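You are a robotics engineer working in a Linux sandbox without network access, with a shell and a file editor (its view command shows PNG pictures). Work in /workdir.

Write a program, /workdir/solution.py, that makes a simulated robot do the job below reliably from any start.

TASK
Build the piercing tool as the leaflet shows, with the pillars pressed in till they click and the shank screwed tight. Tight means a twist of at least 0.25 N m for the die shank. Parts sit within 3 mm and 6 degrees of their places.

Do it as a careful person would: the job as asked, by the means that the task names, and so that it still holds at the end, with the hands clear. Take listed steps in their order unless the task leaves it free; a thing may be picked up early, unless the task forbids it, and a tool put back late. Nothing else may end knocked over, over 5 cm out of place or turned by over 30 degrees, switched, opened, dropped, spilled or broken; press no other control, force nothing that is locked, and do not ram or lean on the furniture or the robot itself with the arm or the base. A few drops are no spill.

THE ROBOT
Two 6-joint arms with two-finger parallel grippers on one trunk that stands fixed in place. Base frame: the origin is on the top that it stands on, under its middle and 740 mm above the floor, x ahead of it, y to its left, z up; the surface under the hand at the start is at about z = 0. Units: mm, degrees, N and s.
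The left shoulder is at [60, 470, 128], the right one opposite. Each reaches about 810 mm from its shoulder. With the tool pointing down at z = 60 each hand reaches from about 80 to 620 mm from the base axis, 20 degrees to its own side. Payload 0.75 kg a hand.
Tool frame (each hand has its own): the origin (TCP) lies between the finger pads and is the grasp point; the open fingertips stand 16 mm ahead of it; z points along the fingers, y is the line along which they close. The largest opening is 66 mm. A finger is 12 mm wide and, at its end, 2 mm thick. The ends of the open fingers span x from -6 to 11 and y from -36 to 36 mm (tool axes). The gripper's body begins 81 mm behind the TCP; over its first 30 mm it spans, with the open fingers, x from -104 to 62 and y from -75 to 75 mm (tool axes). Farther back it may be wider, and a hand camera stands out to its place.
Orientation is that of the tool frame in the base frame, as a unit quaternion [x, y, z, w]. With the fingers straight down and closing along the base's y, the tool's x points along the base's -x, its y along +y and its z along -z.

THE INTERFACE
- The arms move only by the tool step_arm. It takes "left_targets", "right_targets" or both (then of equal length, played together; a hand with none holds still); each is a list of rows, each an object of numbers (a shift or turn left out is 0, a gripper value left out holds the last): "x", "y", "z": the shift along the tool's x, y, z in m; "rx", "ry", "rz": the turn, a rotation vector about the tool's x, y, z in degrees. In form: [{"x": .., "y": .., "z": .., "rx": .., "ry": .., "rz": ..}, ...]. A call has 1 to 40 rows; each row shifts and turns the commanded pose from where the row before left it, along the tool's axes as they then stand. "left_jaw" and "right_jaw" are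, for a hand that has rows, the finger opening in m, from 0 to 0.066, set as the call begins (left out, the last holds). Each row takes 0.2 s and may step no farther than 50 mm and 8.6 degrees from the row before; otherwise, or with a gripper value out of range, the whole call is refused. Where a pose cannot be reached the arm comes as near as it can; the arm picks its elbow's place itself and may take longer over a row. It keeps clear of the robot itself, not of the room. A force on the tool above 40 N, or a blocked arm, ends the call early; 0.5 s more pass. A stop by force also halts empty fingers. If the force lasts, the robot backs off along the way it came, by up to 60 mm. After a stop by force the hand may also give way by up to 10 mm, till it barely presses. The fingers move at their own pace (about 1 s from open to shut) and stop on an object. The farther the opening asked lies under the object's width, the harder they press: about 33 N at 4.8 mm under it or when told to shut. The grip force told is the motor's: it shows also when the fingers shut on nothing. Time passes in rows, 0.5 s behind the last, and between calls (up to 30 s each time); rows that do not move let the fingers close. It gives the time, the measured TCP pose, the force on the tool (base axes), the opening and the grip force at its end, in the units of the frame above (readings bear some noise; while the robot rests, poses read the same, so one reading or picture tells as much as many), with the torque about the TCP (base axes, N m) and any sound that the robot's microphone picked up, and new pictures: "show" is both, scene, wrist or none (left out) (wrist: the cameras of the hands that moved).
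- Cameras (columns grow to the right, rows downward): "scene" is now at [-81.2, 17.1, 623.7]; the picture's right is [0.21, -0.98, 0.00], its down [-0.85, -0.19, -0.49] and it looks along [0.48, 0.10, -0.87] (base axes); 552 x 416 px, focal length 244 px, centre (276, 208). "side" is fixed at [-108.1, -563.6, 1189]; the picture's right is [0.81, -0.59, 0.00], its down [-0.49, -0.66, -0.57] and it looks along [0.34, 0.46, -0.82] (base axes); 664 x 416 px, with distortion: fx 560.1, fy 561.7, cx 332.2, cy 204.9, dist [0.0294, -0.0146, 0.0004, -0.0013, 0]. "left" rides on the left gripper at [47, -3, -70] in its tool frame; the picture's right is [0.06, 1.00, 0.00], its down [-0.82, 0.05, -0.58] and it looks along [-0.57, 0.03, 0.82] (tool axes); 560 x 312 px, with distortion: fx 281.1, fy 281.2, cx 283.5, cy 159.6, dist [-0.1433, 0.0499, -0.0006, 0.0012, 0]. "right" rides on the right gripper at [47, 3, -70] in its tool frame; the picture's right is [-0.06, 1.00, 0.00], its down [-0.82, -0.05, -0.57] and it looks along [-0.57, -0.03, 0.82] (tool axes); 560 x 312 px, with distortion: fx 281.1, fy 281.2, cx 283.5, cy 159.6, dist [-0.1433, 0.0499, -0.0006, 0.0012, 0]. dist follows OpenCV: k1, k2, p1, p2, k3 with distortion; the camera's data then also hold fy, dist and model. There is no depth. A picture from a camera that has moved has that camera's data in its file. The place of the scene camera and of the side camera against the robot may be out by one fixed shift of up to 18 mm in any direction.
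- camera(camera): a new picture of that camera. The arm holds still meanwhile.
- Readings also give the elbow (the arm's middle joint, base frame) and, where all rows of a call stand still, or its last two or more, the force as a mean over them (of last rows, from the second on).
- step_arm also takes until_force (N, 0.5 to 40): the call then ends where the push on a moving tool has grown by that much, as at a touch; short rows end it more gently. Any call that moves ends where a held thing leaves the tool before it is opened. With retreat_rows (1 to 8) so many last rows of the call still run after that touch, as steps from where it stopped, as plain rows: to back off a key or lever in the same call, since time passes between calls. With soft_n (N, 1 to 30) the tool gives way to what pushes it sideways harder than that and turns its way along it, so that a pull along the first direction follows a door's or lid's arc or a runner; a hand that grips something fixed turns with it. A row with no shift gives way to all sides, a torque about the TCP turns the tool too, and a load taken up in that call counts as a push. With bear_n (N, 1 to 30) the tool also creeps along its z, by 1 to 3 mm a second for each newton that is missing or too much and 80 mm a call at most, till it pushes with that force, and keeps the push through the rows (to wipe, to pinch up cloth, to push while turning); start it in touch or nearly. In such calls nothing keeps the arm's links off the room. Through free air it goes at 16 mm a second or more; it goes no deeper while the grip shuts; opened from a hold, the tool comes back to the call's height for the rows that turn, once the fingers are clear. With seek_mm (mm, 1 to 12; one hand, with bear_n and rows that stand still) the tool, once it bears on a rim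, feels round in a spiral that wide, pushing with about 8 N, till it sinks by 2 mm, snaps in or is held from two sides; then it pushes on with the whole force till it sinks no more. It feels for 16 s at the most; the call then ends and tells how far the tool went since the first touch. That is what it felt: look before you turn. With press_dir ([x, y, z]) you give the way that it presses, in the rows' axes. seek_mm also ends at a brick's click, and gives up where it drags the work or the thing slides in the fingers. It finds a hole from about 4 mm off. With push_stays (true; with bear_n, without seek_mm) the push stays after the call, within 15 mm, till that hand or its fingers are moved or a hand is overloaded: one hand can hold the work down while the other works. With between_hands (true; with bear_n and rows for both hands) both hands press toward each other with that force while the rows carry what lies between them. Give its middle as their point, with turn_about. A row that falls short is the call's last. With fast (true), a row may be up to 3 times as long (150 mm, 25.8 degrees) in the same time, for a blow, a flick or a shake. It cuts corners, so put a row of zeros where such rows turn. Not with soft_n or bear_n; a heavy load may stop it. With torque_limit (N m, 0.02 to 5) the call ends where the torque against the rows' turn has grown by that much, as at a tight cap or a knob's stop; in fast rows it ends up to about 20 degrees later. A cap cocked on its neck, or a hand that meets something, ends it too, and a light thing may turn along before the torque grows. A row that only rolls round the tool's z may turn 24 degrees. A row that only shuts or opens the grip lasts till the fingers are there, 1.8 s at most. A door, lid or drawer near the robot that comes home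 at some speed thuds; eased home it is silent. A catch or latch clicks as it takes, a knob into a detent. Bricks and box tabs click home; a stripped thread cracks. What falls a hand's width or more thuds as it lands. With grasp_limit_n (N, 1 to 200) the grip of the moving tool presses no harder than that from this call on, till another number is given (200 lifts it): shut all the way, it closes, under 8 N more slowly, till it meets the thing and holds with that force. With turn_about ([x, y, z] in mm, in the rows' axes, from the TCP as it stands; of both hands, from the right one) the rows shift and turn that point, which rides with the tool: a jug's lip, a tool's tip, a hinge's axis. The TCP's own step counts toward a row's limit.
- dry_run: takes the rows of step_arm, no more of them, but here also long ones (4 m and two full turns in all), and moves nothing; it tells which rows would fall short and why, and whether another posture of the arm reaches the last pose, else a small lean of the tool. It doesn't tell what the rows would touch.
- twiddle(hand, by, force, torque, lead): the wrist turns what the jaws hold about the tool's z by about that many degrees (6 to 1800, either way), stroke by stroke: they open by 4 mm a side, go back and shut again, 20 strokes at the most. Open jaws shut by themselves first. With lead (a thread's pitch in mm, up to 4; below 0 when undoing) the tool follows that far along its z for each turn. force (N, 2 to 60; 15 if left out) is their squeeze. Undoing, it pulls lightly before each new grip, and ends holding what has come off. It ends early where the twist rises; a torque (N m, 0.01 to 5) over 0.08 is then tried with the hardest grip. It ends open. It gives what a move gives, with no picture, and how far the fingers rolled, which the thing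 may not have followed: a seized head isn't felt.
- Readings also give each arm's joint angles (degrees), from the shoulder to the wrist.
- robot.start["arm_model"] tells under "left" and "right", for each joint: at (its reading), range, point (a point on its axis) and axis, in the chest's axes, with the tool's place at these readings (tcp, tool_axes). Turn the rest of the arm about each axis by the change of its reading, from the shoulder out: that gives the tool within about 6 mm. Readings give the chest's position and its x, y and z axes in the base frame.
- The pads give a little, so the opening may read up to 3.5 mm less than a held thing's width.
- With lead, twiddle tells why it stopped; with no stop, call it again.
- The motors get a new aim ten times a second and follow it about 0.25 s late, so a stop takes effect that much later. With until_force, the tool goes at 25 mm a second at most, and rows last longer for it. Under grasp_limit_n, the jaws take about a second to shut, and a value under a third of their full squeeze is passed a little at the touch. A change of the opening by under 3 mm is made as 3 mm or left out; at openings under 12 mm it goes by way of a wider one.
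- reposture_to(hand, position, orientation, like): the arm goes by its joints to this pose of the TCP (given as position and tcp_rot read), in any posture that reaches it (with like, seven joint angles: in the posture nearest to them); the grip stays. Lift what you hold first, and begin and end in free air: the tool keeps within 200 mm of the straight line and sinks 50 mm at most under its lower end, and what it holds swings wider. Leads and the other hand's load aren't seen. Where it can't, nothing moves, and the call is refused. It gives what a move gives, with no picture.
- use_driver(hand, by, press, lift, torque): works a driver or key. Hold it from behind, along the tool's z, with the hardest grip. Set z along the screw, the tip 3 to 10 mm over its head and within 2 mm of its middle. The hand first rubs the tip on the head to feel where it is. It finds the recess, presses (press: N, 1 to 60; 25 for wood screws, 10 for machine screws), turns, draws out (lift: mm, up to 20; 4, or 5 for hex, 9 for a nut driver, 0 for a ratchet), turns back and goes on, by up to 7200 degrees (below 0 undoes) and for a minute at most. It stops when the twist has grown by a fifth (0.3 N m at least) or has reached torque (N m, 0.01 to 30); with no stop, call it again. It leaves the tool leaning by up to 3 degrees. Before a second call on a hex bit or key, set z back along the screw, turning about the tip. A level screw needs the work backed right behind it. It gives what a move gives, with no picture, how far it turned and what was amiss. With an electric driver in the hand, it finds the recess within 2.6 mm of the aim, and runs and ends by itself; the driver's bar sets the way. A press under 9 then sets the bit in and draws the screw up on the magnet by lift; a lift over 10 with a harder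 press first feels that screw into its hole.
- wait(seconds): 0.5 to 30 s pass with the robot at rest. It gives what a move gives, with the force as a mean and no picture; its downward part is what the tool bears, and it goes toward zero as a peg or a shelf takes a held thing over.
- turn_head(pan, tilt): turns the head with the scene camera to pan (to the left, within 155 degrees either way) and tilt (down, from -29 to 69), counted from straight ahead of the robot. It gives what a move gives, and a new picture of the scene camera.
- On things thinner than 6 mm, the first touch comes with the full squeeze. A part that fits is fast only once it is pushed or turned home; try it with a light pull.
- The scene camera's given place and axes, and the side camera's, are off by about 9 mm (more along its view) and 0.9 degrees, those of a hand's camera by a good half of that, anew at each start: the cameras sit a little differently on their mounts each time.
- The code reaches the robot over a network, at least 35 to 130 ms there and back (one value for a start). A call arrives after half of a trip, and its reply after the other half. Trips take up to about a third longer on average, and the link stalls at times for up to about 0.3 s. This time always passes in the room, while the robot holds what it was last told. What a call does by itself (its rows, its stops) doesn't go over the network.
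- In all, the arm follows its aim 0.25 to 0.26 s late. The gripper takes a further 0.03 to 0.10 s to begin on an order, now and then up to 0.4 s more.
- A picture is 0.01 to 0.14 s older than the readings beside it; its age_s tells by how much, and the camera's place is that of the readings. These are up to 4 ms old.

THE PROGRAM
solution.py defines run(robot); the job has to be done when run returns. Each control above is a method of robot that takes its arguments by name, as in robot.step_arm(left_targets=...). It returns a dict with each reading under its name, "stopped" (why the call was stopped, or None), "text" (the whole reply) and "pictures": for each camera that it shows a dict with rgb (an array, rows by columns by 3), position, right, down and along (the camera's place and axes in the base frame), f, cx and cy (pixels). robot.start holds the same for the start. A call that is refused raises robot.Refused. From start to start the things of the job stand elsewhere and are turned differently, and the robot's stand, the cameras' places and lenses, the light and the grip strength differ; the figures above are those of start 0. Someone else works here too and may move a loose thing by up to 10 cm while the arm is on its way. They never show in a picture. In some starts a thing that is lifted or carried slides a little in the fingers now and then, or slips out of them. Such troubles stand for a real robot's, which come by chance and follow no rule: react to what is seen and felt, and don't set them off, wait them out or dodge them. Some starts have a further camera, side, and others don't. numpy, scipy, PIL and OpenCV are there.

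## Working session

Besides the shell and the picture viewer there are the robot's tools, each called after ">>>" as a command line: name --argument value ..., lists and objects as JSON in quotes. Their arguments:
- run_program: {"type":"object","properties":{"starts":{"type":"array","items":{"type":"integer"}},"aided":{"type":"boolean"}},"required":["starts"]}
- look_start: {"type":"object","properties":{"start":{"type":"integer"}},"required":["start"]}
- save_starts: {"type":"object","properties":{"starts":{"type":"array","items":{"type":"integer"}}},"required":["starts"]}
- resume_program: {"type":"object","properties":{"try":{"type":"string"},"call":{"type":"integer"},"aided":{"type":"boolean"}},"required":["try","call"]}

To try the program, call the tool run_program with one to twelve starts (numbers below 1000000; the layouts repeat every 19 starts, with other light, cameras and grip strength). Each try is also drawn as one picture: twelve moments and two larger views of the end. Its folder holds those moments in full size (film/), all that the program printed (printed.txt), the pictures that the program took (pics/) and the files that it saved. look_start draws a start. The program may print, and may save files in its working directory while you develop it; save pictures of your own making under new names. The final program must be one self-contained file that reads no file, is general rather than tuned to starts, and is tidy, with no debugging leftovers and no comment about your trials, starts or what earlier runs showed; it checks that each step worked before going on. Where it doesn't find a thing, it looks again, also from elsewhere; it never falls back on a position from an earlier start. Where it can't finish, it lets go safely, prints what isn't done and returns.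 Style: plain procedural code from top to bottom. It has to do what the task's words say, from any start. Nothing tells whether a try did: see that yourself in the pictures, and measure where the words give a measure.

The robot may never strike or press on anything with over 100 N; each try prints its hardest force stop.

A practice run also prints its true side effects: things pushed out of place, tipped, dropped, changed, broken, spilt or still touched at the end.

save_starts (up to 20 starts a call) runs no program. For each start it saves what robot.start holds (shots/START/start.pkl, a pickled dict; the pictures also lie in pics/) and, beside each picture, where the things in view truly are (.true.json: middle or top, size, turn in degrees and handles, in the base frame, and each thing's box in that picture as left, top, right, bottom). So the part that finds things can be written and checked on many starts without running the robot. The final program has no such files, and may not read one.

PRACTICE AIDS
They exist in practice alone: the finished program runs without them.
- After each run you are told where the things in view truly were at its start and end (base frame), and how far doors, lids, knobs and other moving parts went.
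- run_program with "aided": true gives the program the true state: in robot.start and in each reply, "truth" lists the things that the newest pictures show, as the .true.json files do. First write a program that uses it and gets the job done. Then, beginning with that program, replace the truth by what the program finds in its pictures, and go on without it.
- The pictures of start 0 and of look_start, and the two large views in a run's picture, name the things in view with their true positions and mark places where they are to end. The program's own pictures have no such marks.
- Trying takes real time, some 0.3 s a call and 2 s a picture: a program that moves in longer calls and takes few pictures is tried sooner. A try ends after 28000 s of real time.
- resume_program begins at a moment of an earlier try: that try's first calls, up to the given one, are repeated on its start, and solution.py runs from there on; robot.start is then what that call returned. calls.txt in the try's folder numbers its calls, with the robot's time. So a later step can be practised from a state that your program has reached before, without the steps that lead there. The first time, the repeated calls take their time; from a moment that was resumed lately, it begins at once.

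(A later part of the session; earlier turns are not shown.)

```bash
cd /workdir && cat src/c_move.py src/d_plan.py
```

```text
# ---------------------------------------------------------------- moving an arm

ROW_KEYS = ('x', 'y', 'z', 'rx', 'ry', 'rz')


def compliance(angles):
    """How many degrees each joint gives for each newton on the TCP, by base axis."""
    places = forward(np.vstack([angles, angles + 0.01 * np.eye(6)]))[:, :3, 3]
    levers = np.degrees(places[1:] - places[0]) / 0.01 / 1000
    return np.degrees(levers / STIFFNESS[:, None])


def dead_band(arm, angles):
    """A joint rests while its aim leads it by `middle` plus or minus `half`."""
    middle = (arm.play[:, 0] - weights(angles) * [0, 1.3, 1.3, 0, 2.0, 0]
              + compliance(angles)[:, Z] * 9.81 * arm.load)
    half = (arm.play[:, 1] + [0.26, 0.3, 0.3, 0.12, 0.08, 0.3]
            + abs(weights(angles, arm.load)) * [0, 0.55, 0, 0, 0, 0])
    return middle, np.maximum(half, 0.03)


def learn_dead_band(arm, miss, sides, way):
    """Corrects the dead band of each joint that slid by what it fell short of its goal."""
    drift = np.diag([0.015 + 0.1 * way, 0.004 + 0.01 * way]) ** 2
    for joint, scatter in enumerate([0.06, 0.09, 0.15, 0.18, 0.2, 0.2]):
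        doubt = arm.play_doubt[joint] + drift
        if abs(sides[joint]) == 1:
            slope = np.array([1, sides[joint]])
            gain = doubt @ slope / (slope @ doubt @ slope + scatter ** 2)
            arm.play[joint] += gain * np.clip(miss[joint], -0.8, 0.8)
            doubt = doubt - np.outer(gain, slope @ doubt)
        arm.play_doubt[joint] = doubt


def take_aim(arm):
    """Gives the arm a known aim that holds it where it is."""
    arm.aim, arm.pushing = arm.angles + dead_band(arm, arm.angles)[0], 0
    pose = arm.shoulder @ forward(arm.aim)
    take_in(world.robot.reposture_to(
        hand=arm.name, position=pose[:3, 3].tolist(), like=list(world.reply[arm.name + '_joint angles']),
        orientation=Rotation.from_matrix(pose[:3, :3]).as_quat().tolist()))


def send(arm, aims, jaw=None, **options):
    """Plays joint aims as rows. Returns False if the robot stopped short."""
    rows, last = [], arm.aim
    for aim in aims:
        step = between(forward(last), forward(aim))
        count = int(max(length(step[:3]) / 42, length(step[3:]) / 7.8)) + 1
        poses = forward(np.linspace(last, aim, count + 1))
        rows += [dict(zip(ROW_KEYS, (between(a, b) / [1000, 1000, 1000, 1, 1, 1]).tolist()))
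                 for a, b in zip(poses, poses[1:])]
        last = aim
    if jaw is not None:
        options[arm.name + '_jaw'] = float(np.clip(jaw, 0, 66)) / 1000
    for first in range(0, len(rows), 40):
        take_in(world.robot.step_arm(**{arm.name + '_targets': rows[first:first + 40]}, **options))
        if world.reply['stopped'] or any('out of reach' in key for key in world.reply):
            take_aim(arm)
            return False
    arm.aim = last
    return True


def drive(arm, path, jaw=None, rest=1, push=None, shake=0.0, **options):
    """Leads the joints through a path of readings, ahead of their friction.

    `push` is a downward force to build up; with it the hand is taken to be in touch.
    `shake` swings the wrist's aim round by so many degrees, which frees a part that binds.
    """
    middle, half = dead_band(arm, arm.angles)
    sides = np.clip((arm.aim - arm.angles - middle - arm.pushing) / half, -1, 1)
    start, last, aims = arm.angles, arm.angles, []
    for row, angles in enumerate(path, 1):
        middle, half = dead_band(arm, angles)
        arm.pushing = -compliance(angles)[:, Z] * (push or 0) * min(1, 3 * row / len(path))
        sides = np.clip(sides + (angles - last) / [0.03, 0.06, 0.05, 0.1, 0.1, 0.15], -1, 1)
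        leads = np.clip(sides + 2 * arm.pushing / half, -1, 1)
        swing = shake * min(1, row / 2, (len(path) - row) / 3) * np.exp(1.3j * row)
        aims.append(angles + middle + half * leads + arm.pushing + [0, 0, 0, 1.2 * swing.real, swing.imag, 0])
        last = angles
    done = send(arm, aims + aims[-1:] * rest, jaw, **options)
    if done and push is None:
        learn_dead_band(arm, last - arm.angles, sides, min(1, length(last - start) / 20))
    return done


def relax(arm, jaw=None, rows=2, **options):
    """Takes all strain off the joints, so that the hand stays where it is."""
    arm.pushing = 0
    send(arm, [arm.angles + dead_band(arm, arm.angles)[0]] * rows, jaw, **options)


def eased(count):
    """Shares of a way that begin and end slowly."""
    share = np.arange(1, count + 1) / count
    return share * share * (3 - 2 * share)


def glide(arm, goal, pace=12.0, rows=2, **options):
    """Moves the hand, or the foot of what it holds, along a line by about `pace` mm a row."""
    centre = np.eye(4) if arm.held is None else arm.held.pose
    start = hand_pose(arm) @ centre
    way = between(start, goal @ centre)
    count = int(max(length(way[:3]) / pace, length(way[3:]) / 4.5)) + rows
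    path = angles_for(arm, np.array([start @ twist(way * share) for share in eased(count)]) @ inverse(centre))
    if not within_reach(path[-1], -4):
        raise Trouble(f'the {arm.name} hand cannot reach')
    return drive(arm, path, **options)


def lenient(arm, goal, point):
    """The goal for `point` on the hand, without turns too small for the wrist to make."""
    turn = between(goal, hand_pose(arm))[3:]
    return goal @ shift(*point) @ twist(np.r_[0, 0, 0, np.clip(turn, -0.3, 0.3)]) @ shift(*-point)


def settle(arm, goal, point, within, tries=4):
    """Corrects the hand till `point` on it is level with its goal or right above it."""
    for _ in range(tries):
        miss = (carry(goal, [point]) - carry(hand_pose(arm), [point]))[0]
        if length(miss * [1, 1, within / 2]) < within and length(between(goal, hand_pose(arm))[3:]) < 1:
            return
        glide(arm, lenient(arm, goal, point), pace=3)


def raised(arm, pose, height):
    """Joint angles with the hand at least that high, drawn in if it has to be."""
    pose = shift(z=max(0, height - pose[Z, 3])) @ pose
    wrist = pose[:3, 3] - HAND * pose[:3, Z] - arm.shoulder[:3, 3]
    reach = np.sqrt(max(588 ** 2 - wrist[Z] ** 2, 1))
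    if height and length(wrist[:2]) > reach:
        pose = shift(*wrist[:2] * (reach / length(wrist[:2]) - 1)) @ pose
    return np.clip(angles_for(arm, pose), LOWEST, HIGHEST)


def route(arm, goal, opening):
    """The lowest way through joint space that keeps clear of everything, if need be by a detour."""
    start, end = hand_pose(arm), angles_for(arm, goal)
    things = obstacles()
    points, pads = hand_points(arm, opening)
    ends = np.array([start, goal])
    tight = np.minimum(clearance(ends, points, pads, things), 3) - 1.5
    best = (-np.inf, None)
    near = int(length(goal[:2, 3] - start[:2, 3]) < 60)
    ways = [(height, None) for height in near * (0, 70) + (100, 130, 160, 190, 220, 260, 300)]
    ways += [(height, share) for height in (130, 190, 260) for share in (0.5, 0.1, 0.9)]
    for height, share in ways:
        tops = [raised(arm, pose, height) for pose in ends]
        corners = [arm.angles] + tops[:1] * int(start[Z, 3] < height - 5)
        if share is not None:
            corners.append(raised(arm, shift(x=90) @ hand_pose(arm, tops[0] + share * (tops[1] - tops[0])), height))
        corners += tops[1:] * int(goal[Z, 3] < height - 5) + [end]
        path = np.vstack([np.linspace(a, b, 3 + int(abs(b - a).max() / 1.5))
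                          for a, b in zip(corners, corners[1:])])
        poses = hand_pose(arm, path)
        gone = np.r_[0, np.cumsum(length(np.diff(carry(poses, [(0, 0, 0), (60, 0, 0)]), axis=0)).max(1))]
        wanted = np.minimum(np.minimum(tight[0] + 0.3 * gone, tight[1] + 0.3 * (gone[-1] - gone)), 20)
        spare = (clearance(poses, points, pads, things) - wanted).min() - 3 * (share is not None)
        if spare > best[0]:
            best = spare, corners
        if spare >= 0:
            break
    if best[0] < -12 or not within_reach(end, -4):
        raise Trouble(f'the {arm.name} hand has no free way')
    return best[1]


def travel(arm, goal, jaw=None):
    """Takes the hand to a pose through free air."""
    corners = route(arm, goal, max(arm.opening, jaw or 0))
    path = []
    for a, b in zip(corners, corners[1:]):
        way = between(hand_pose(arm, a), hand_pose(arm, b))
        count = int(max(length(way[:3]) / 24, abs(b - a)[:5].max() / 4, abs(b - a)[5] / 5, length(way[3:]) / 5))
        path += [a + share * (b - a) for share in eased(count + 3)]
    arrived = drive(arm, path, jaw, rest=3)
    if arm.held is not None:
        check_grip(arm)
    if not arrived:
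        raise Trouble(f'the {arm.name} arm was stopped on its way')


def over(arm, x, y, z, tilt=0.0, turn=0.0):
    """A hand pose that faces away from the shoulder, the fingers tilted outward."""
    facing = np.degrees(np.arctan2(y - arm.shoulder[Y, 3], x - arm.shoulder[X, 3]))
    return shift(x, y, z) @ about(Z, facing + turn) @ about(Y, 180 - tilt)


def park(arm):
    goal = over(arm, 320, 430 * arm.side, 260)
    if length(goal[:3, 3] - hand_pose(arm)[:3, 3]) > 30:
        travel(arm, goal)


def make_room(arm):
    for other in world.arms:
        if other is not arm:
            park(other)


# ---------------------------------------------------------------- keeping clear

def grid(xs, ys, zs):
    return np.stack(np.meshgrid(xs, ys, zs), -1).reshape(-1, 3).astype(float)


def finger_points():
    """Points on one finger, from its inner face."""
    points = []
    for z in (15.5, 12, 8, 4, 0, -6, -13, -21, -30, -40, -52, -66):
        back = 15.5 - z
        xs = np.linspace(-1.4 - 0.36 * back, 8.4 + 0.2 * back, 3 + int(back > 6) + int(back > 30))
        points.append(grid(xs, np.linspace(0, 2.3 + 0.44 * back, 2 + int(back > 30)), [z]))
    return np.vstack(points)


CELL, LEVEL, LEVELS = 3.0, 15.0, 16
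TABLE = np.stack(np.meshgrid(np.arange(0, 690, CELL), np.arange(-660, 661, CELL), [0]), -1)[:, :, 0]
HEAD_POST = kind([rod(45, 0, 60), rod(28, 60, 300)], [], DULL)
ARM_FOOT = kind([rod(70, 0, 180)], [], DULL)
FINGER = finger_points()
BODY = np.vstack([grid(np.linspace(-35, 35, 6), np.linspace(-75, 75, 11), [-81]),
                  grid(np.linspace(-104, -48, 5), np.linspace(-32, 32, 5), [-81]),
                  grid([44, 62], [-14, 0, 14], [-81, -62]),
                  grid([-110, 62], [-32, 32], [-115, -150]),
                  grid([-35, 35], [-75, 75], [-115]),
                  grid([-45, 45], [-45, 45], [-170, -220])])


def surface_of(shape):
    points = []
    for solid in shape.solids:
        for z in np.linspace(solid.low, solid.high, 2 + int((solid.high - solid.low) / 20)):
            if solid.round:
                points.append(ring(0, 0, solid.radius, z, 10)[:, :3])
            else:
                points.append(grid(*(np.linspace(-h, h, 2 + int(h / 6)) for h in solid.half), [z]))
    return carry(shape.frame, np.vstack(points))


def hand_points(arm, opening):
    """Points on the hand and on what it holds, and the extra room that each needs."""
    points = [BODY] + [on_finger(FINGER, side, opening) for side in BOTH]
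    if arm is not None and arm.held is not None:
        points.append(carry(arm.held.pose, surface_of(arm.held.kind)))
    points = np.vstack(points)
    return points, np.where(np.arange(len(points)) < len(BODY), 5.0, 0.0)


def obstacles(without=None):
    robot = [(HEAD_POST, shift(-5, 0))] + [(ARM_FOOT, shift(*arm.shoulder[:2, 3])) for arm in world.arms]
    return robot + [(part.kind, pose_of(part)) for part in placed_parts()
                    if part.on not in world.arms and part is not without]


def from_clutter(points):
    if world.room is None:
        return np.inf
    cells = np.round((points - TABLE[0, 0]) / [CELL, CELL, LEVEL]).astype(int)
    cells = np.clip(cells[..., ::-1], 0, np.array(world.room.shape) - 1)
    return world.room[cells[..., 0], cells[..., 1], cells[..., 2]]


def clearance(poses, points, pads, things, table=0.0):
    """For each pose, the least distance of its points to the things, the clutter and the table."""
    at = carry(poses, points)
    room = np.minimum(at[..., Z] - table, from_clutter(at))
    for shape, pose in things:
        middle = carry(pose, [(0, 0, shape.height / 2)])[0]
        near = length(poses[..., :3, 3] - middle) < np.hypot(shape.radius, shape.height / 2) + 230
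        if not near.any():
            continue
        local = carry(inverse(pose @ shape.frame), at[near])
        for solid in shape.solids:
            if solid.round:
                aside = np.hypot(local[..., X], local[..., Y]) - solid.radius
            else:
                x, y = abs(local[..., X]) - solid.half[X], abs(local[..., Y]) - solid.half[Y]
                aside = np.hypot(np.maximum(x, 0), np.maximum(y, 0)) + np.minimum(np.maximum(x, y), 0)
            above = np.maximum(solid.low - local[..., Z], local[..., Z] - solid.high)
            gap = np.hypot(np.maximum(aside, 0), np.maximum(above, 0)) + np.minimum(np.maximum(aside, above), 0)
            room[near] = np.minimum(room[near], gap)
    return (room - pads).min(-1)


# ---------------------------------------------------------------- choosing a grip

TILTS, ODD_TILTS = (0, 8, 16, 24, 32), (40, 48)
HEAVY = 1.13   # kg m on the shoulder, which stalls at not much more
YAWS = np.arange(0, 360, 15.0)
DETOUR = 3.0


def grip_pose(tips, tilt, yaw):
    """The hand's pose on a part, its lowest corner `tips` above the foot."""
    angle = np.radians(tilt)
    height = tips + 4.5 * np.cos(angle) + 4.9 * abs(np.sin(angle))
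    return about(Z, yaw) @ shift(z=height) @ about(Y, 180 - tilt) @ shift(*-GRIP_POINT)


def yaws_of(shape):
    return YAWS if shape.round else YAWS[::12]


def strain(arm, poses, load, opening, rise, back, things):
    """How awkward each hand pose is, with room to rise and to back off; inf if it cannot be."""
    cost = np.full(len(poses), np.inf)
    stages = np.array([shift(z=rise * share) @ poses for share in (0, 0.3, 0.65, 1)]
                      + [poses @ shift(z=-back * share) for share in (0.3, 1)])
    angles = angles_for(arm, stages)
    able = within_reach(angles, 3).all(0)
    if able.any():
        points, pads = hand_points(None, opening)
        room = clearance(stages[:, able], points, pads, things).min(0)
        angles = angles[:, able]
        cost[able] = (np.where(room > 0.8, 3 / np.maximum(room, 0.8), np.inf)
                      + np.square(np.maximum(0, 34 - angles[..., 2].min(0)) / 7)
                      + np.square(np.maximum(0, angles[..., 2].max(0) - 125) / 12)
                      + np.square(np.maximum(0, weights(angles[0], load)[:, 1] - HEAVY) / 0.05)
                      + np.square(angles[0, :, 5] / 130) + np.square(angles[0, :, 3] / 50))
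    return cost


def strains(part, pose, yaws, tips, opening, rise, back):
    """For each arm and tilt, the strain of each yaw of a grip on the part at a pose.

    After a mishap odder grips come into question too, and chance has a say among them all.
    """
    things, tilts = obstacles(part), TILTS + ODD_TILTS * (world.mishaps > 0)
    return {(arm, tilt): world.mishaps * world.random.random()
            + strain(arm, pose @ grip_pose(tips, tilt, yaws), part.kind.mass, opening, rise, back, things)
            for arm in world.arms for tilt in tilts}


def ways_to_take(part, pose, rise):
    """For each arm and tilt, the least strain of taking the part, and the yaw for it."""
    shape, yaws = part.kind, yaws_of(part.kind)
    table = strains(part, pose, yaws, shape.tips, min(66, shape.width + 14), rise, shape.height - shape.tips + 12)
    return {way: (costs.min(), yaws[costs.argmin()], 0) for way, costs in table.items()}


def out_of_sight(part, arm, pose, grips):
    """For each grip, whether something else hides the part's foot from the hand's camera."""
    eyes = (pose @ grips @ arm.camera)[:, :3, 3]
    return np.any([hidden_by(shape, carry(inverse(place), eyes), (inverse(place) @ pose)[:3, 3], 3)
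                   for shape, place in obstacles(part)], 0)


def ways_to_fit(part, pose, rise):
    """Likewise for fitting it in plain sight, with room to twist it to and fro if that can be had."""
    shape, yaws, ways = part.kind, yaws_of(part.kind), {}
    for (arm, tilt), costs in strains(part, pose, yaws, shape.tips, shape.width + 6, rise, 25).items():
        costs += 3 * out_of_sight(part, arm, shift(z=rise - 6) @ pose, grip_pose(shape.tips, tilt, yaws))
        options = []
        for swing in range(0, shape.swing + 1, 15):
            spans = np.mean([np.roll(costs, -step) for step in range(1 + swing // 15)], 0)
            options.append((spans.min() + (shape.swing - swing) / 5, yaws[spans.argmin()], swing))
        ways[arm, tilt] = min(options)
    return ways


def best_move(part, taking, giving, toll):
    """The best way to take a part and put it elsewhere; `toll` weighs the hand's tilt."""
    costs = {way: taking[way][0] + giving[way][0] + toll * (way[1] / 16) ** 2 for way in taking}
    arm, tilt = way = min(costs, key=costs.get)
    (_, yaw, _), (_, new_yaw, swing) = taking[way], giving[way]
    return Record(part=part, arm=arm, grip=grip_pose(part.kind.tips, tilt, yaw), turn=new_yaw - yaw,
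                  swing=swing, cost=costs[way])


def free_places(part):
    """Places on the table with room for a part, those that both arms reach best first."""
    places = shift(*grid(np.arange(70, 430, 20), np.arange(-240, 241, 20), [0]).T)
    if not part.kind.round:
        places = np.vstack([places @ about(Z, yaw) for yaw in (0, 45, 90, 135)])
    room = clearance(places, surface_of(part.kind), 0, obstacles(part), table=-40)
    far = np.max([length(places[:, :2, 3] - arm.shoulder[:2, 3]) for arm in world.arms], 0)
    order = np.argsort(far - 3 * room)
    chosen = []
    for place in places[order][room[order] > 14]:
        if len(chosen) < 8 and all(length(place[:2, 3] - other[:2, 3]) > 35 for other in chosen):
            chosen.append(place)
    return chosen


def plan_move(part, lift, spot, rise):
    """The move that takes a part to its spot, or first to where the other hand gets it better."""
    taking = ways_to_take(part, pose_of(part), lift)
    giving = ways_to_fit(part, pose_of(spot), rise)
    best = best_move(part, taking, giving, 1)
    best.spot, best.total = spot, best.cost
    ideal = min(way[0] + (tilt / 16) ** 2 for (_, tilt), way in giving.items())
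    if best.cost > ideal + DETOUR + 1:
        for place in free_places(part):
            there = ways_to_take(part, place, 15)
            move = best_move(part, taking, there, 0.3)
            move.spot = Record(on=None, pose=place)
            move.total = DETOUR + 0.3 * move.cost + best_move(part, there, giving, 1).cost
            if move.total < best.total:
                best = move
    return best


def can_stand(arm, pose):
    return (within_reach(angles_for(arm, pose), 6)
            and clearance(pose[None], *hand_points(arm, 66), obstacles())[0] > 15)


def view_pose(arm, point, turn):
    """A free pose from which the hand's camera sees a point at a slant, or None."""
    for ahead in (45, 70, 100, 130):
        for tilt in (8, 20, 32):
            pose = over(arm, *point, tilt, turn) @ shift(x=0.84 * ahead + 12, z=-ahead)
            if can_stand(arm, pose):
                return pose
    return None
```

```bash
cd /workdir && cat src/d_find.py; cat src/z_dbg.py src/t1.py src/t4.py src/t5.py
```

```text
# ---------------------------------------------------------------- finding the parts

LEAFLET_SLOPE, MAPPED = 0.35, 500
STANDS = [(340, 130), (210, 170), (130, 240), (90, 330), (210, 340), (350, 300), (170, 470), (370, 470)]


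def hues(view):
    light = np.log(view.image)
    return light[..., [0, 2]] - light[..., [1]]


def table_hue(shots):
    """The commonest hue in these pictures."""
    found = np.vstack([hues(shot.view)[shot.view.free > 0][::20] for shot in shots])
    hue = np.median(found, 0)
    for spread in (0.15, 0.08, 0.04):
        hue = found[length(found - hue) < spread].mean(0)
    return hue


def recall(shot):
    """Puts the arm's model back to the moment of a picture. Returns the camera's pose."""
    shot.arm.angles = shot.angles
    forget_local_error(shot.arm)
    return hand_pose(shot.arm) @ shot.arm.camera


def outlines(view, camera, margin):
    """The pixels that the known parts cover, with a margin in pixels."""
    mask = np.zeros_like(view.free)
    for part in placed_parts():
        points = carry(inverse(camera) @ pose_of(part), surface_of(part.kind))
        if points[:, Z].min() > 20:
            cv2.fillConvexPoly(mask, cv2.convexHull(project(view, points).round().astype(np.int32)), 1)
    return cv2.dilate(mask, np.ones((2 * margin + 1,) * 2, np.uint8))


def from_above(view, camera, image, z):
    """A one-channel image laid out on the table's cells as if all of it lay at that height."""
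    points = carry(inverse(camera) @ shift(z=z), TABLE)
    pixels = project(view, points)
    return sample(image, pixels) * (in_sight(view, pixels) & (length(points[..., :2]) < 1.5 * points[..., Z]))


def stencil(half, yaw):
    """Weighs a turned rectangle, or a disc, against the band around it."""
    reach = np.arange(-int(length(half) / CELL) - 6, int(length(half) / CELL) + 7) * CELL
    points = np.stack(np.meshgrid(reach, reach), -1) @ about(Z, yaw)[:2, :2]
    outside = length(points) - half[0] if len(half) == 1 else (abs(points) - half).max(-1)
    inner, band = outside <= 0, (outside > 6) & (outside < 15)
    return (inner / inner.sum() - band / band.sum()).astype(np.float32)


def sightings(shot, shape, near):
    """Places where a patch of the part's hue has about its outline."""
    camera, view = recall(shot), shot.view
    like = np.clip(1.3 - 1.3 * length(hues(view) - shot.arm.table_hue - shape.hue) / length(shape.hue), 0, 1)
    like = like.astype(np.float32) * (1 - outlines(view, camera, 2))
    patch = from_above(view, camera, like, shape.middle[Z])
    yaws = [0] if shape.round else range(0, 180, 9)
    scores = np.array([cv2.filter2D(patch, -1, stencil(shape.patch, yaw)) for yaw in yaws])
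    best = scores.max(0)
    if near is not None:
        best[length(TABLE - near) > 150] = 0
    peaks = np.argwhere((best > 0.2) & (best == cv2.dilate(best, np.ones((11, 11), np.uint8))))
    return [Record(strength=best[i, j], shot=shot, shape=shape, place=TABLE[i, j],
                   yaw=yaws[scores[:, i, j].argmax()], score=0.0) for i, j in peaks]


def beliefs():
    return (world.doubt.copy(), [(arm.errors.copy(), arm.last_look) for arm in world.arms],
            [(part.kind, part.pose) for part in world.parts])


def believe(doubt, arms, parts):
    world.doubt = doubt.copy()
    for arm, (errors, last_look) in zip(world.arms, arms):
        arm.errors, arm.last_look = errors.copy(), last_look
    for part, (shape, pose) in zip(world.parts, parts):
        part.kind, part.pose = shape, pose


def matches(part, shots):
    """Matches the part in each picture. Returns the fits of those that show it."""
    fits = []
    for shot in shots:
        recall(shot)
        match(shot.arm, shot.view, [part])
        fits += [part.fit] * (part.fit is not None)
    return fits


def agreement(fits):
    return sum(fit.share * fit.count for fit in fits) / (sum(fit.count for fit in fits) + 15)


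def try_place(part, sighting, stance, shots):
    """Supposes that the part is where one picture shows a patch. Returns how well all bear it out.

    `stance` turns the part on that patch; if it also raises it, the part rests on something else.
    """
    part.kind, first, propped = sighting.shape, sighting.shot, stance[Z, 3] > 0
    pose = shift(*sighting.place) @ about(Z, sighting.yaw) @ stance @ shift(x=-part.kind.middle[X])
    eye = (inverse(pose) @ recall(first))[:3, 3]
    lay(part, pose, 4)
    part.pose = pose
    loosen(part, [100, 100, 8 * propped, 6 * propped * (not part.kind.lying), 6 * propped, 0])
    slope = slope_of(part) - adjoint(inverse(pose) @ hand_pose(first.arm)) @ slope_of(first.arm)
    slope = np.linalg.svd(eye[None])[2][1:] @ slope[:3]
    learn(slope, slope @ world.doubt @ slope.T, np.zeros(2), (9 if propped else 4) ** 2 * np.eye(2))
    fits = matches(part, [first])
    if not (is_good(part.fit) and part.fit.share > 0.5):
        return 0.0 if part.fit is None else min(part.fit.share, 0.5) / 2
    fits += matches(part, [shot for shot in shots if shot is not first])
    score = agreement(fits)
    if part.last_seen is not None:
        room = clearance(pose_of(part)[None], surface_of(part.kind), 0, obstacles(part))[0]
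        score -= 0.15 * (from_clutter(pose_of(part)[:3, 3]) < CELL) + 0.3 * (room < -4) + 0.03 * propped
    return score if sum(map(is_good, fits)) > 1 else min(score, 0.5)


def postures(part):
    """A part rests upright at first; one that has gone missing may lie on its side."""
    fallen = part.name in FALLEN and part.last_seen is not None
    return [KINDS[part.name]] + ([FALLEN[part.name]] if fallen else [])


def stances(part, sighting, propped):
    """How a part may be turned on a patch, flat or `propped`; of the upright ones only the rack's ends differ."""
    shape = sighting.shape
    if shape.lying:
        turns = range(0, 360, 180 if shape.patch[X] > 2 * shape.patch[Y] else 45)
    elif part.last_seen is not None:
        turns = [180 * (about(Z, sighting.yaw)[:3, X] @ part.last_seen[:3, X] < 0)]
    else:
        turns = [0, 180] if part is world.rack else [0]
    if not propped:
        return about(Z, turns)
    axes = () if shape.round else (Y,) if shape.lying else (X, Y)
    slants = [shift(z=18)] + [shift(z=12) @ about(axis, side * 16) for axis in axes for side in BOTH]
    return [about(Z, turn) @ slant for turn in turns for slant in slants]


def weigh(part, sighting, shots, propped):
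    """Notes how well the pictures bear out a sighting at best, and what would follow from it."""
    before = beliefs()
    for stance in stances(part, sighting, propped):
        score = try_place(part, sighting, stance, shots)
        if score > sighting.score:
            sighting.score, sighting.beliefs = score, beliefs()
        believe(*before)
    take_in(world.reply)


def could_be_at(part, place):
    """A part that has gone missing is sought where the table is known to be free."""
    if part.last_seen is None:
        return True
    mapped = abs(place[Y]) < MAPPED - 20 or length(place - part.last_seen[:3, 3]) < 130
    return mapped and from_clutter(place) > 0


def candidates(part, shots, near=None):
    """The sightings that may be the part, the likeliest first."""
    seen = [one for shape in postures(part) for shot in shots for one in sightings(shot, shape, near)
            if could_be_at(part, one.place)]
    tried = []
    for one in sorted(seen, key=lambda one: -one.strength):
        again = sum(other.shape is one.shape and length(one.place - other.place) < 15 for other in tried)
        elsewhere = any(other.score > 0.65 and length(one.place - other.place) > 25 for other in tried)
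        if len(tried) < 120 and again < 3 and not elsewhere:
            tried.append(one)
            weigh(part, one, shots, False)
    if part.last_seen is not None and all(one.score < 0.6 for one in tried):
        for one in sorted(tried, key=lambda one: length(one.place - part.last_seen[:3, 3]) / 400 - one.score)[:6]:
            weigh(part, one, shots, True)
    return sorted(tried, key=lambda one: -one.score)


def find(part, shots, near=None):
    """Gives the part the place that the pictures bear out best, if any is good enough."""
    for best in candidates(part, shots, near)[:1]:
        if best.score > 0.55:
            believe(*best.beliefs)


def map_clutter(shots):
    """Maps how far each point between the shoulders is from whatever else stands on the table.

    Space is empty where a camera sees the bare table through it. What is tall and wide is
    a leaflet, which leans back; the rest is taken to be no higher than a hand is wide.
    """
    seen = np.zeros(TABLE.shape[:2], bool)
    empty = np.zeros((LEVELS,) + seen.shape, bool)
    heights = LEVEL * np.arange(LEVELS)[:, None, None]
    for shot in shots:
        camera, view = recall(shot), shot.view
        bare = (length(hues(view) - shot.arm.table_hue) < 0.085).astype(np.uint8)
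        bare = cv2.morphologyEx(bare, cv2.MORPH_OPEN, np.ones((7, 7), np.uint8))
        seen |= from_above(view, camera, 1 - outlines(view, camera, 10), 0) > 0
        for level in range(LEVELS):
            empty[level] |= from_above(view, camera, bare, level * LEVEL) > 0
    ground = ndimage.binary_opening(seen & ~empty[0] & (abs(TABLE[..., Y]) < MAPPED), iterations=2)
    solid = np.logical_and.accumulate(ground & ~empty)
    leaflets = ndimage.binary_opening(solid[-1] & (TABLE[..., X] > 300), np.ones((15, 8)))
    leaflets = ndimage.binary_closing(np.logical_or.accumulate(leaflets, 1), np.ones((35, 1)))
    solid[1:] |= solid[:-1].copy()
    solid = solid & (heights <= 90) & ~leaflets | (CELL * np.cumsum(leaflets, 1) > LEAFLET_SLOPE * heights)
    solid[0, 0, 0] = True
    world.room = ndimage.distance_transform_edt(~solid, sampling=(LEVEL, CELL, CELL)).astype(np.float32)
    take_in(world.reply)


def visit(arm, pose):
    """Takes a picture from a pose. Returns None if the hand cannot get there."""
    make_room(arm)
    if pose is None or not can_stand(arm, pose):
        return None
    try:
        travel(arm, pose, 66)
    except Trouble:
        return None
    return Record(arm=arm, view=look(arm), angles=arm.angles)


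def nearer_arm(point):
    return min(world.arms, key=lambda arm: length(point[:2] - arm.shoulder[:2, 3]))


def locate(part, shots):
    """Finds a part in closer pictures of whatever looks like it in these."""
    looked = []
    for one in candidates(part, shots):
        if part.pose is None and len(looked) < 4 and all(length(one.place - other) > 25 for other in looked):
            looked.append(one.place)
            arm, closer = nearer_arm(one.place), [one.shot]
            for turn in (35, -35, 0, 70, -70):
                if len(closer) < 4:
                    shot = visit(arm, view_pose(arm, one.place + [0, 0, 15 + one.shape.middle[Z]], turn))
                    closer += [shot] if shot else []
            find(part, closer, one.place)


def survey(height, turn, near=None):
    """Pictures of the whole table, or those three that show most of what is round a point."""
    stands = [(arm, over(arm, x, y * arm.side, height, -12, turn)) for arm in world.arms for x, y in STANDS]
    if near is not None:
        ranks = np.argsort([length(carry(pose, [(-50, 0, 0)])[0, :2] - near[:2]) for _, pose in stands])
        stands = [stands[number] for number in sorted(ranks[:3])]
    return [shot for shot in (visit(*stand) for stand in stands) if shot]


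def missing_parts():
    return [part for part in world.parts if part.pose is None]


def search():
    """Finds every part whose place is not known: round its last place, then all over the table."""
    for part in missing_parts():
        if part.last_seen is not None:
            locate(part, survey(200, 0, part.last_seen[:3, 3]))
    for height, turn in ((220, 0), (190, 20), (160, -20)):
        if missing_parts():
            shots = survey(height, turn)
            if world.room is None:
                for arm in world.arms:
                    arm.table_hue = table_hue([shot for shot in shots if shot.arm is arm])
                for part in missing_parts():
                    find(part, shots)
                map_clutter(shots)
            for part in missing_parts():
                locate(part, shots)
                if part.pose is not None and part.last_seen is None:
                    map_clutter(shots)
    if missing_parts():
        raise Trouble(f'the {missing_parts()[0].name} is nowhere to be seen')


# ================================================================ development only
import pickle, time
np.set_printoptions(suppress=True, precision=2, linewidth=200)
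NAMES = {'die shoe':'shoe','die block':'block','stripper bridge':'bridge','punch plate':'plate','dowel pin':'dowel','die button':'button','die spring':'spring','pillar bush':'bush','piercing punch':'punch','die shank':'shank','guide pillar':'pillar'}
def truth_poses(truth):
    out = [(NAMES[t['name']], shift(*t['centre'][:2], t['foot_top_z'][0]) @ about(Z, t['yaw'])) for t in truth]
    d = [t for t in truth if t['name'] == 'dowel pin']
    T = shift(*np.mean([t['centre'][:2] for t in d], 0), 0) @ about(Z, d[0]['yaw'] + 90)
    return out + [('rack', T), ('pillar', T @ shift(48, -23, 6))]
def from_truth(truth, noise=0.0, doubt=2.0):
    rng = np.random.default_rng(1)
    for name, T in truth_poses(truth):
        part = [p for p in world.parts if p.name == name and (p.pose is None or p.on is not None)][0]
        T = T @ twist(noise * rng.standard_normal(6) * [1, 1, 0, 0, 0, 1])
        if name in ('dowel', 'pillar'): put(part, None, T, [doubt, doubt, 0.2, 1, 1, 0.1])
        else: put(part, None, T, [doubt, doubt, 0.05, 0.03, 0.03, 0.1 if part.kind.round else doubt])
def overlay(arm, view, zoom=2):
    im = cv2.resize((255 * (np.clip(view.image[:, :, ::-1] - 12, 0, 255) / 255.) ** 0.7).astype(np.uint8), None, fx=zoom, fy=zoom, interpolation=cv2.INTER_CUBIC)
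    m = cv2.resize(view.free, None, fx=zoom, fy=zoom, interpolation=cv2.INTER_NEAREST)
    cv2.drawContours(im, cv2.findContours(m, cv2.RETR_LIST, cv2.CHAIN_APPROX_NONE)[0], -1, (120, 60, 0), 1)
    into = inverse(hand_pose(arm) @ arm.camera)
    P = [(p, into @ pose_of(p)) for p in placed_parts()]
    for p, T in P:
        e = visible_edges(view, p.kind, T, [(o.kind, U) for o, U in P if o is not p])
        if not len(e): continue
        u = project(view, carry(T, e[:, :3]))
        for q in u: cv2.circle(im, tuple((((q + .5) * zoom - .5) * 8).round().astype(int)), 8, (0, 0, 255) if is_good(p.fit) else (255, 0, 255), -1, cv2.LINE_AA, 3)
        if p.fit is not None: cv2.putText(im, '%.2f' % p.fit.share, tuple((u.max(0) * zoom).astype(int)), 0, 0.4, (255, 255, 0))
    return im
def fits():
    return ' '.join('%s:%.2f/%.1f/%.1f' % (p.name, p.fit.share, p.fit.spread, p.fit.surprise) for p in placed_parts() if p.fit is not None)

DBG = Record(log=[], n=0, truth=None)
def log(*a):
    with open('log.txt', 'a') as f: print(' '.join(' '.join(map(str, a)).split()).replace('[ ', '[').replace(' ]', ']'), file=f)
def see_truth(r):
    if r.get('truth'): DBG.truth = r['truth']
    for t in r.get('truth') or []:
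        if t['name'] == 'die shoe':
            T = shift(*t['centre'][:2]) @ about(Z, t['yaw'])
            if getattr(DBG, 'shoe', None) is not None and length(T[:2, 3] - DBG.shoe[:2, 3]) > 1.5: log('SHOE MOVED', T[:2, 3] - DBG.shoe[:2, 3])
            DBG.shoe = T
class Spy:
    def __init__(self, robot): self.robot = robot; self.start = robot.start; self.Refused = robot.Refused; see_truth(robot.start); pickle.dump(robot.start, open('start.pkl', 'wb'))
    def __getattr__(self, name):
        def call(**kw):
            r = getattr(self.robot, name)(**kw); DBG.n += 1
            if r['time'] > 2900: log('TIME CAP'); raise RuntimeError('time cap')
            see_truth(r)
            extra = {k: v for k, v in r.items() if not any(k.startswith(p) for p in ('left_', 'right_', 'chest', 'head pan', 'left joints', 'right joints')) and k not in ('time', 'text', 'pictures', 'truth', 'stops so far') and not k.startswith('stopped in') and v}
            if extra: log('   !', DBG.n, name, extra)
            DBG.log.append(dict(n=DBG.n, call=name, kw=kw, r={k: v for k, v in r.items() if k != 'pictures'}))
            return r
        return call
class _P(pickle.Pickler):
    def persistent_id(self, o): return 'R' if o is Record else None
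class _U(pickle.Unpickler):
    def persistent_load(self, o): return Record
def snapshot(tag=''):
    log('SNAP', DBG.n, tag); DBG.tag = tag
    if world.room is not None and getattr(DBG, 'room', None) is not world.room: DBG.room = world.room; np.savez_compressed('room.npz', room=world.room.astype(np.float16))
    with open('snap%d.pkl' % DBG.n, 'wb') as f: _P(f).dump(({k: v for k, v in world.__dict__.items() if k not in ('robot', 'reply', 'room', 'failures')}, DBG.n, DBG.truth, getattr(DBG, 'shoe', None), tag))
def load_snap(d, n):
    w, DBG.n, DBG.truth, DBG.shoe, DBG.tag = _U(open('/workdir/runs/%s/snap%s.pkl' % (d, n), 'rb')).load()
    world.mishaps = 0; world.__dict__.update(w)
    if DBG.n > 10: world.room = np.load('/workdir/runs/%s/room.npz' % d)['room'].astype(np.float32)
    for p in world.parts: p.kind = (FALLEN if getattr(p.kind, 'lying', False) else KINDS)[p.name]
    for a in world.arms: a.width = getattr(a, 'width', 0)
def restore(robot):
    if robot.start['time'] == 0: return False
    for line in open('/workdir/dev/resume.txt'):
        d, n = line.split()
        t = [float(l.split()[1]) for l in open('/workdir/runs/%s/calls.txt' % d) if l.split()[0] == n][0]
        if abs(t - robot.start['time']) < 0.11: break
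    else: raise RuntimeError('no snapshot')
    load_snap(d, n); world.robot = robot; world.failures = (Trouble, robot.Refused); take_in(robot.start)
    return True
def on_shoe(part): return inverse(pose_of(world.shoe)) @ pose_of(part)
def true_on_shoe(part):
    """true foot place on the shoe (x, y, z), tilt, yaw of the nearest thing of that name"""
    c = carry(pose_of(part), [(0, 0, part.kind.height / 2)])[0]
    T = [t for t in DBG.truth or [] if NAMES.get(t['name']) == part.name]
    if not T or getattr(DBG, 'shoe', None) is None or not is_known(world.shoe): return '?'
    t = min(T, key=lambda t: length(np.array(t['centre']) - c))
    if length(np.array(t['centre']) - c) > 25: return '?'
    S = inverse(DBG.shoe); e = carry(inverse(pose_of(world.shoe)), [c])[0]
    return 'err %s z %.0f tilt %.0f/%.1f' % ((e - carry(S, [t['centre']])[0]).round(1), t['foot_top_z'][0], t['tilt'], lean(pose_of(part))) + ('' if part.kind.round else ' yaw %.1f/%.1f' % ((t['yaw'] - heading(DBG.shoe) + 90) % 180 - 90, (heading(on_shoe(part)) + 90) % 180 - 90))
_drive = drive
def drive(arm, path, jaw=None, rest=1, push=None, shake=0.0, **options):
    a0 = arm.angles; done = _drive(arm, path, jaw, rest, push, shake, **options)
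    T = hand_pose(arm); R = about(Z, arm.angles[0])[:3, :3]; miss = (T[:3, 3] - hand_pose(arm, path[-1])[:3, 3]) @ R
    DBG.log[-1].update(arm=arm.name, q0=a0, goal=path[-1], path=np.array(path), q=arm.angles, aim=arm.aim, push=push, load=arm.load, held=arm.held and arm.held.name)
    more = ''
    if arm.held and is_known(world.shoe) and length(on_shoe(arm.held)[:2, 3]) < 72: more = 'foot %s %s' % (on_shoe(arm.held)[:3, 3].round(1), true_on_shoe(arm.held))
    log('  ', DBG.n, arm.name[0], 'n%d' % len(path), '' if more else T[:3, 3].round(0), 'miss', miss.round(1), 'F', (arm.force @ R).round(0), 'Mz %.2f' % arm.torque[Z] if getattr(DBG, 'tag', '') == 'screw' else '', 'w', arm.opening, '' if push is None else 'push %.1f' % push, more)
    return done
_study = study
def study(arm, view):
    b = hand_pose(arm); _study(arm, view)
    log('  ', DBG.n, 'LOOK', arm.name[0], between(b, hand_pose(arm)).round(1), true_on_shoe(arm.held) if arm.held else '', fits())
    im = overlay(arm, view, 1.5); cv2.putText(im, '%d %s' % (DBG.n, getattr(DBG, 'tag', '')), (5, 455), 0, 0.7, (0, 255, 255), 2)
    cv2.imwrite('o%04d.jpg' % DBG.n, im)
def truth_of(name):
    return [(t['centre'], t['foot_top_z'], t['tilt'], t['yaw']) for t in DBG.truth or [] if NAMES.get(t['name']) == name]
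def dump(): pickle.dump(DBG.log, open('log.pkl', 'wb'))
_run, _set_up, _get_ready, _find, _forget = run, set_up, get_ready, find, forget
_candidates = candidates
def candidates(part, shots, near=None):
    c = _candidates(part, shots, near)
    if part.last_seen is not None: log('CAND', part.name, len(shots), len(c), [('L' if o.shape.lying else 'U', o.place[:2].tolist(), round(float(o.score), 2)) for o in c[:5]], truth_of(part.name))
    return c
def find(part, shots, near=None):
    _find(part, shots, near); log('FIND', part.name, len(shots), None if part.pose is None else (part.kind.lying, part.pose[:2, 3].round(0), heading(part.pose).round()))
def forget(part):
    log('FORGET', part.name, pose_of(part)[:3, 3].round(0), truth_of(part.name)); _forget(part)
def set_up(robot):
    if not restore(robot): _set_up(robot)
def get_ready():
    if world.robot.start['time'] == 0: _get_ready()
def run(robot):
    try: _run(Spy(robot)); log('END', world.reply['time'])
    finally: dump()
STEPS[:] = STEPS[-1:]
def free_hand(arm, task): raise Trouble('stop')

def drop_test(name):
    task = [t for t in STEPS if t.name == name][0]
    part = min(named(name), key=lambda p: min(w[0] for w in ways_to_take(p, pose_of(p), way_out(task, p)).values()))
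    taking = ways_to_take(part, pose_of(part), way_out(task, part))
    arm, tilt = min(taking, key=lambda w: taking[w][0] + w[1] / 10)
    log('==== drop', name)
    pick(arm, part, grip_pose(part.kind.tips, tilt, taking[arm, tilt][1])); lift(arm, way_out(task, part))
    rng = np.random.default_rng(int(abs(world.shoe.pose[0, 3]) * 10) + len(name))
    places = free_places(part)
    for _ in range(200):
        slant = 25 if name in ('dowel', 'pillar', 'punch') else 62
        goal = places[rng.integers(min(4, len(places)))] @ shift(z=45) @ about(Z, rng.uniform(0, 360)) @ about(Y, slant) @ about(Z, rng.uniform(0, 360)) @ inverse(part.pose)
        if can_stand(arm, goal) and abs(angles_for(arm, goal)[3]) < 70: break
    travel(arm, goal); relax(arm, 66, 6); forget(part); back_off(arm, 60)
    for attempt in range(4):
        try:
            snapshot(name); take_stock()
            fallen = [p for p in named(name) if p.kind.lying]
            if not fallen: break
            stand_up(fallen[0])
        except world.failures as trouble:
            log('TROUBLE', trouble)
            for a in world.arms: free_hand(a, task)
            if 'nowhere' in str(trouble): break
    log('RESULT', name, [None if p.pose is None else pose_of(p)[:3, 3].round() for p in named(name)], truth_of(name))
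    for p in missing_parts(): put(p, None, shift(900, 900), np.ones(6))
def _run(robot):
    set_up(robot); get_ready(); search()
    for name in ('dowel', 'button', 'pillar', 'spring', 'bush', 'punch', 'shank'):
        try: drop_test(name)
        except world.failures as trouble:
            log('TROUBLE outer', trouble)
            for a in world.arms: free_hand(a, STEPS[0])
```

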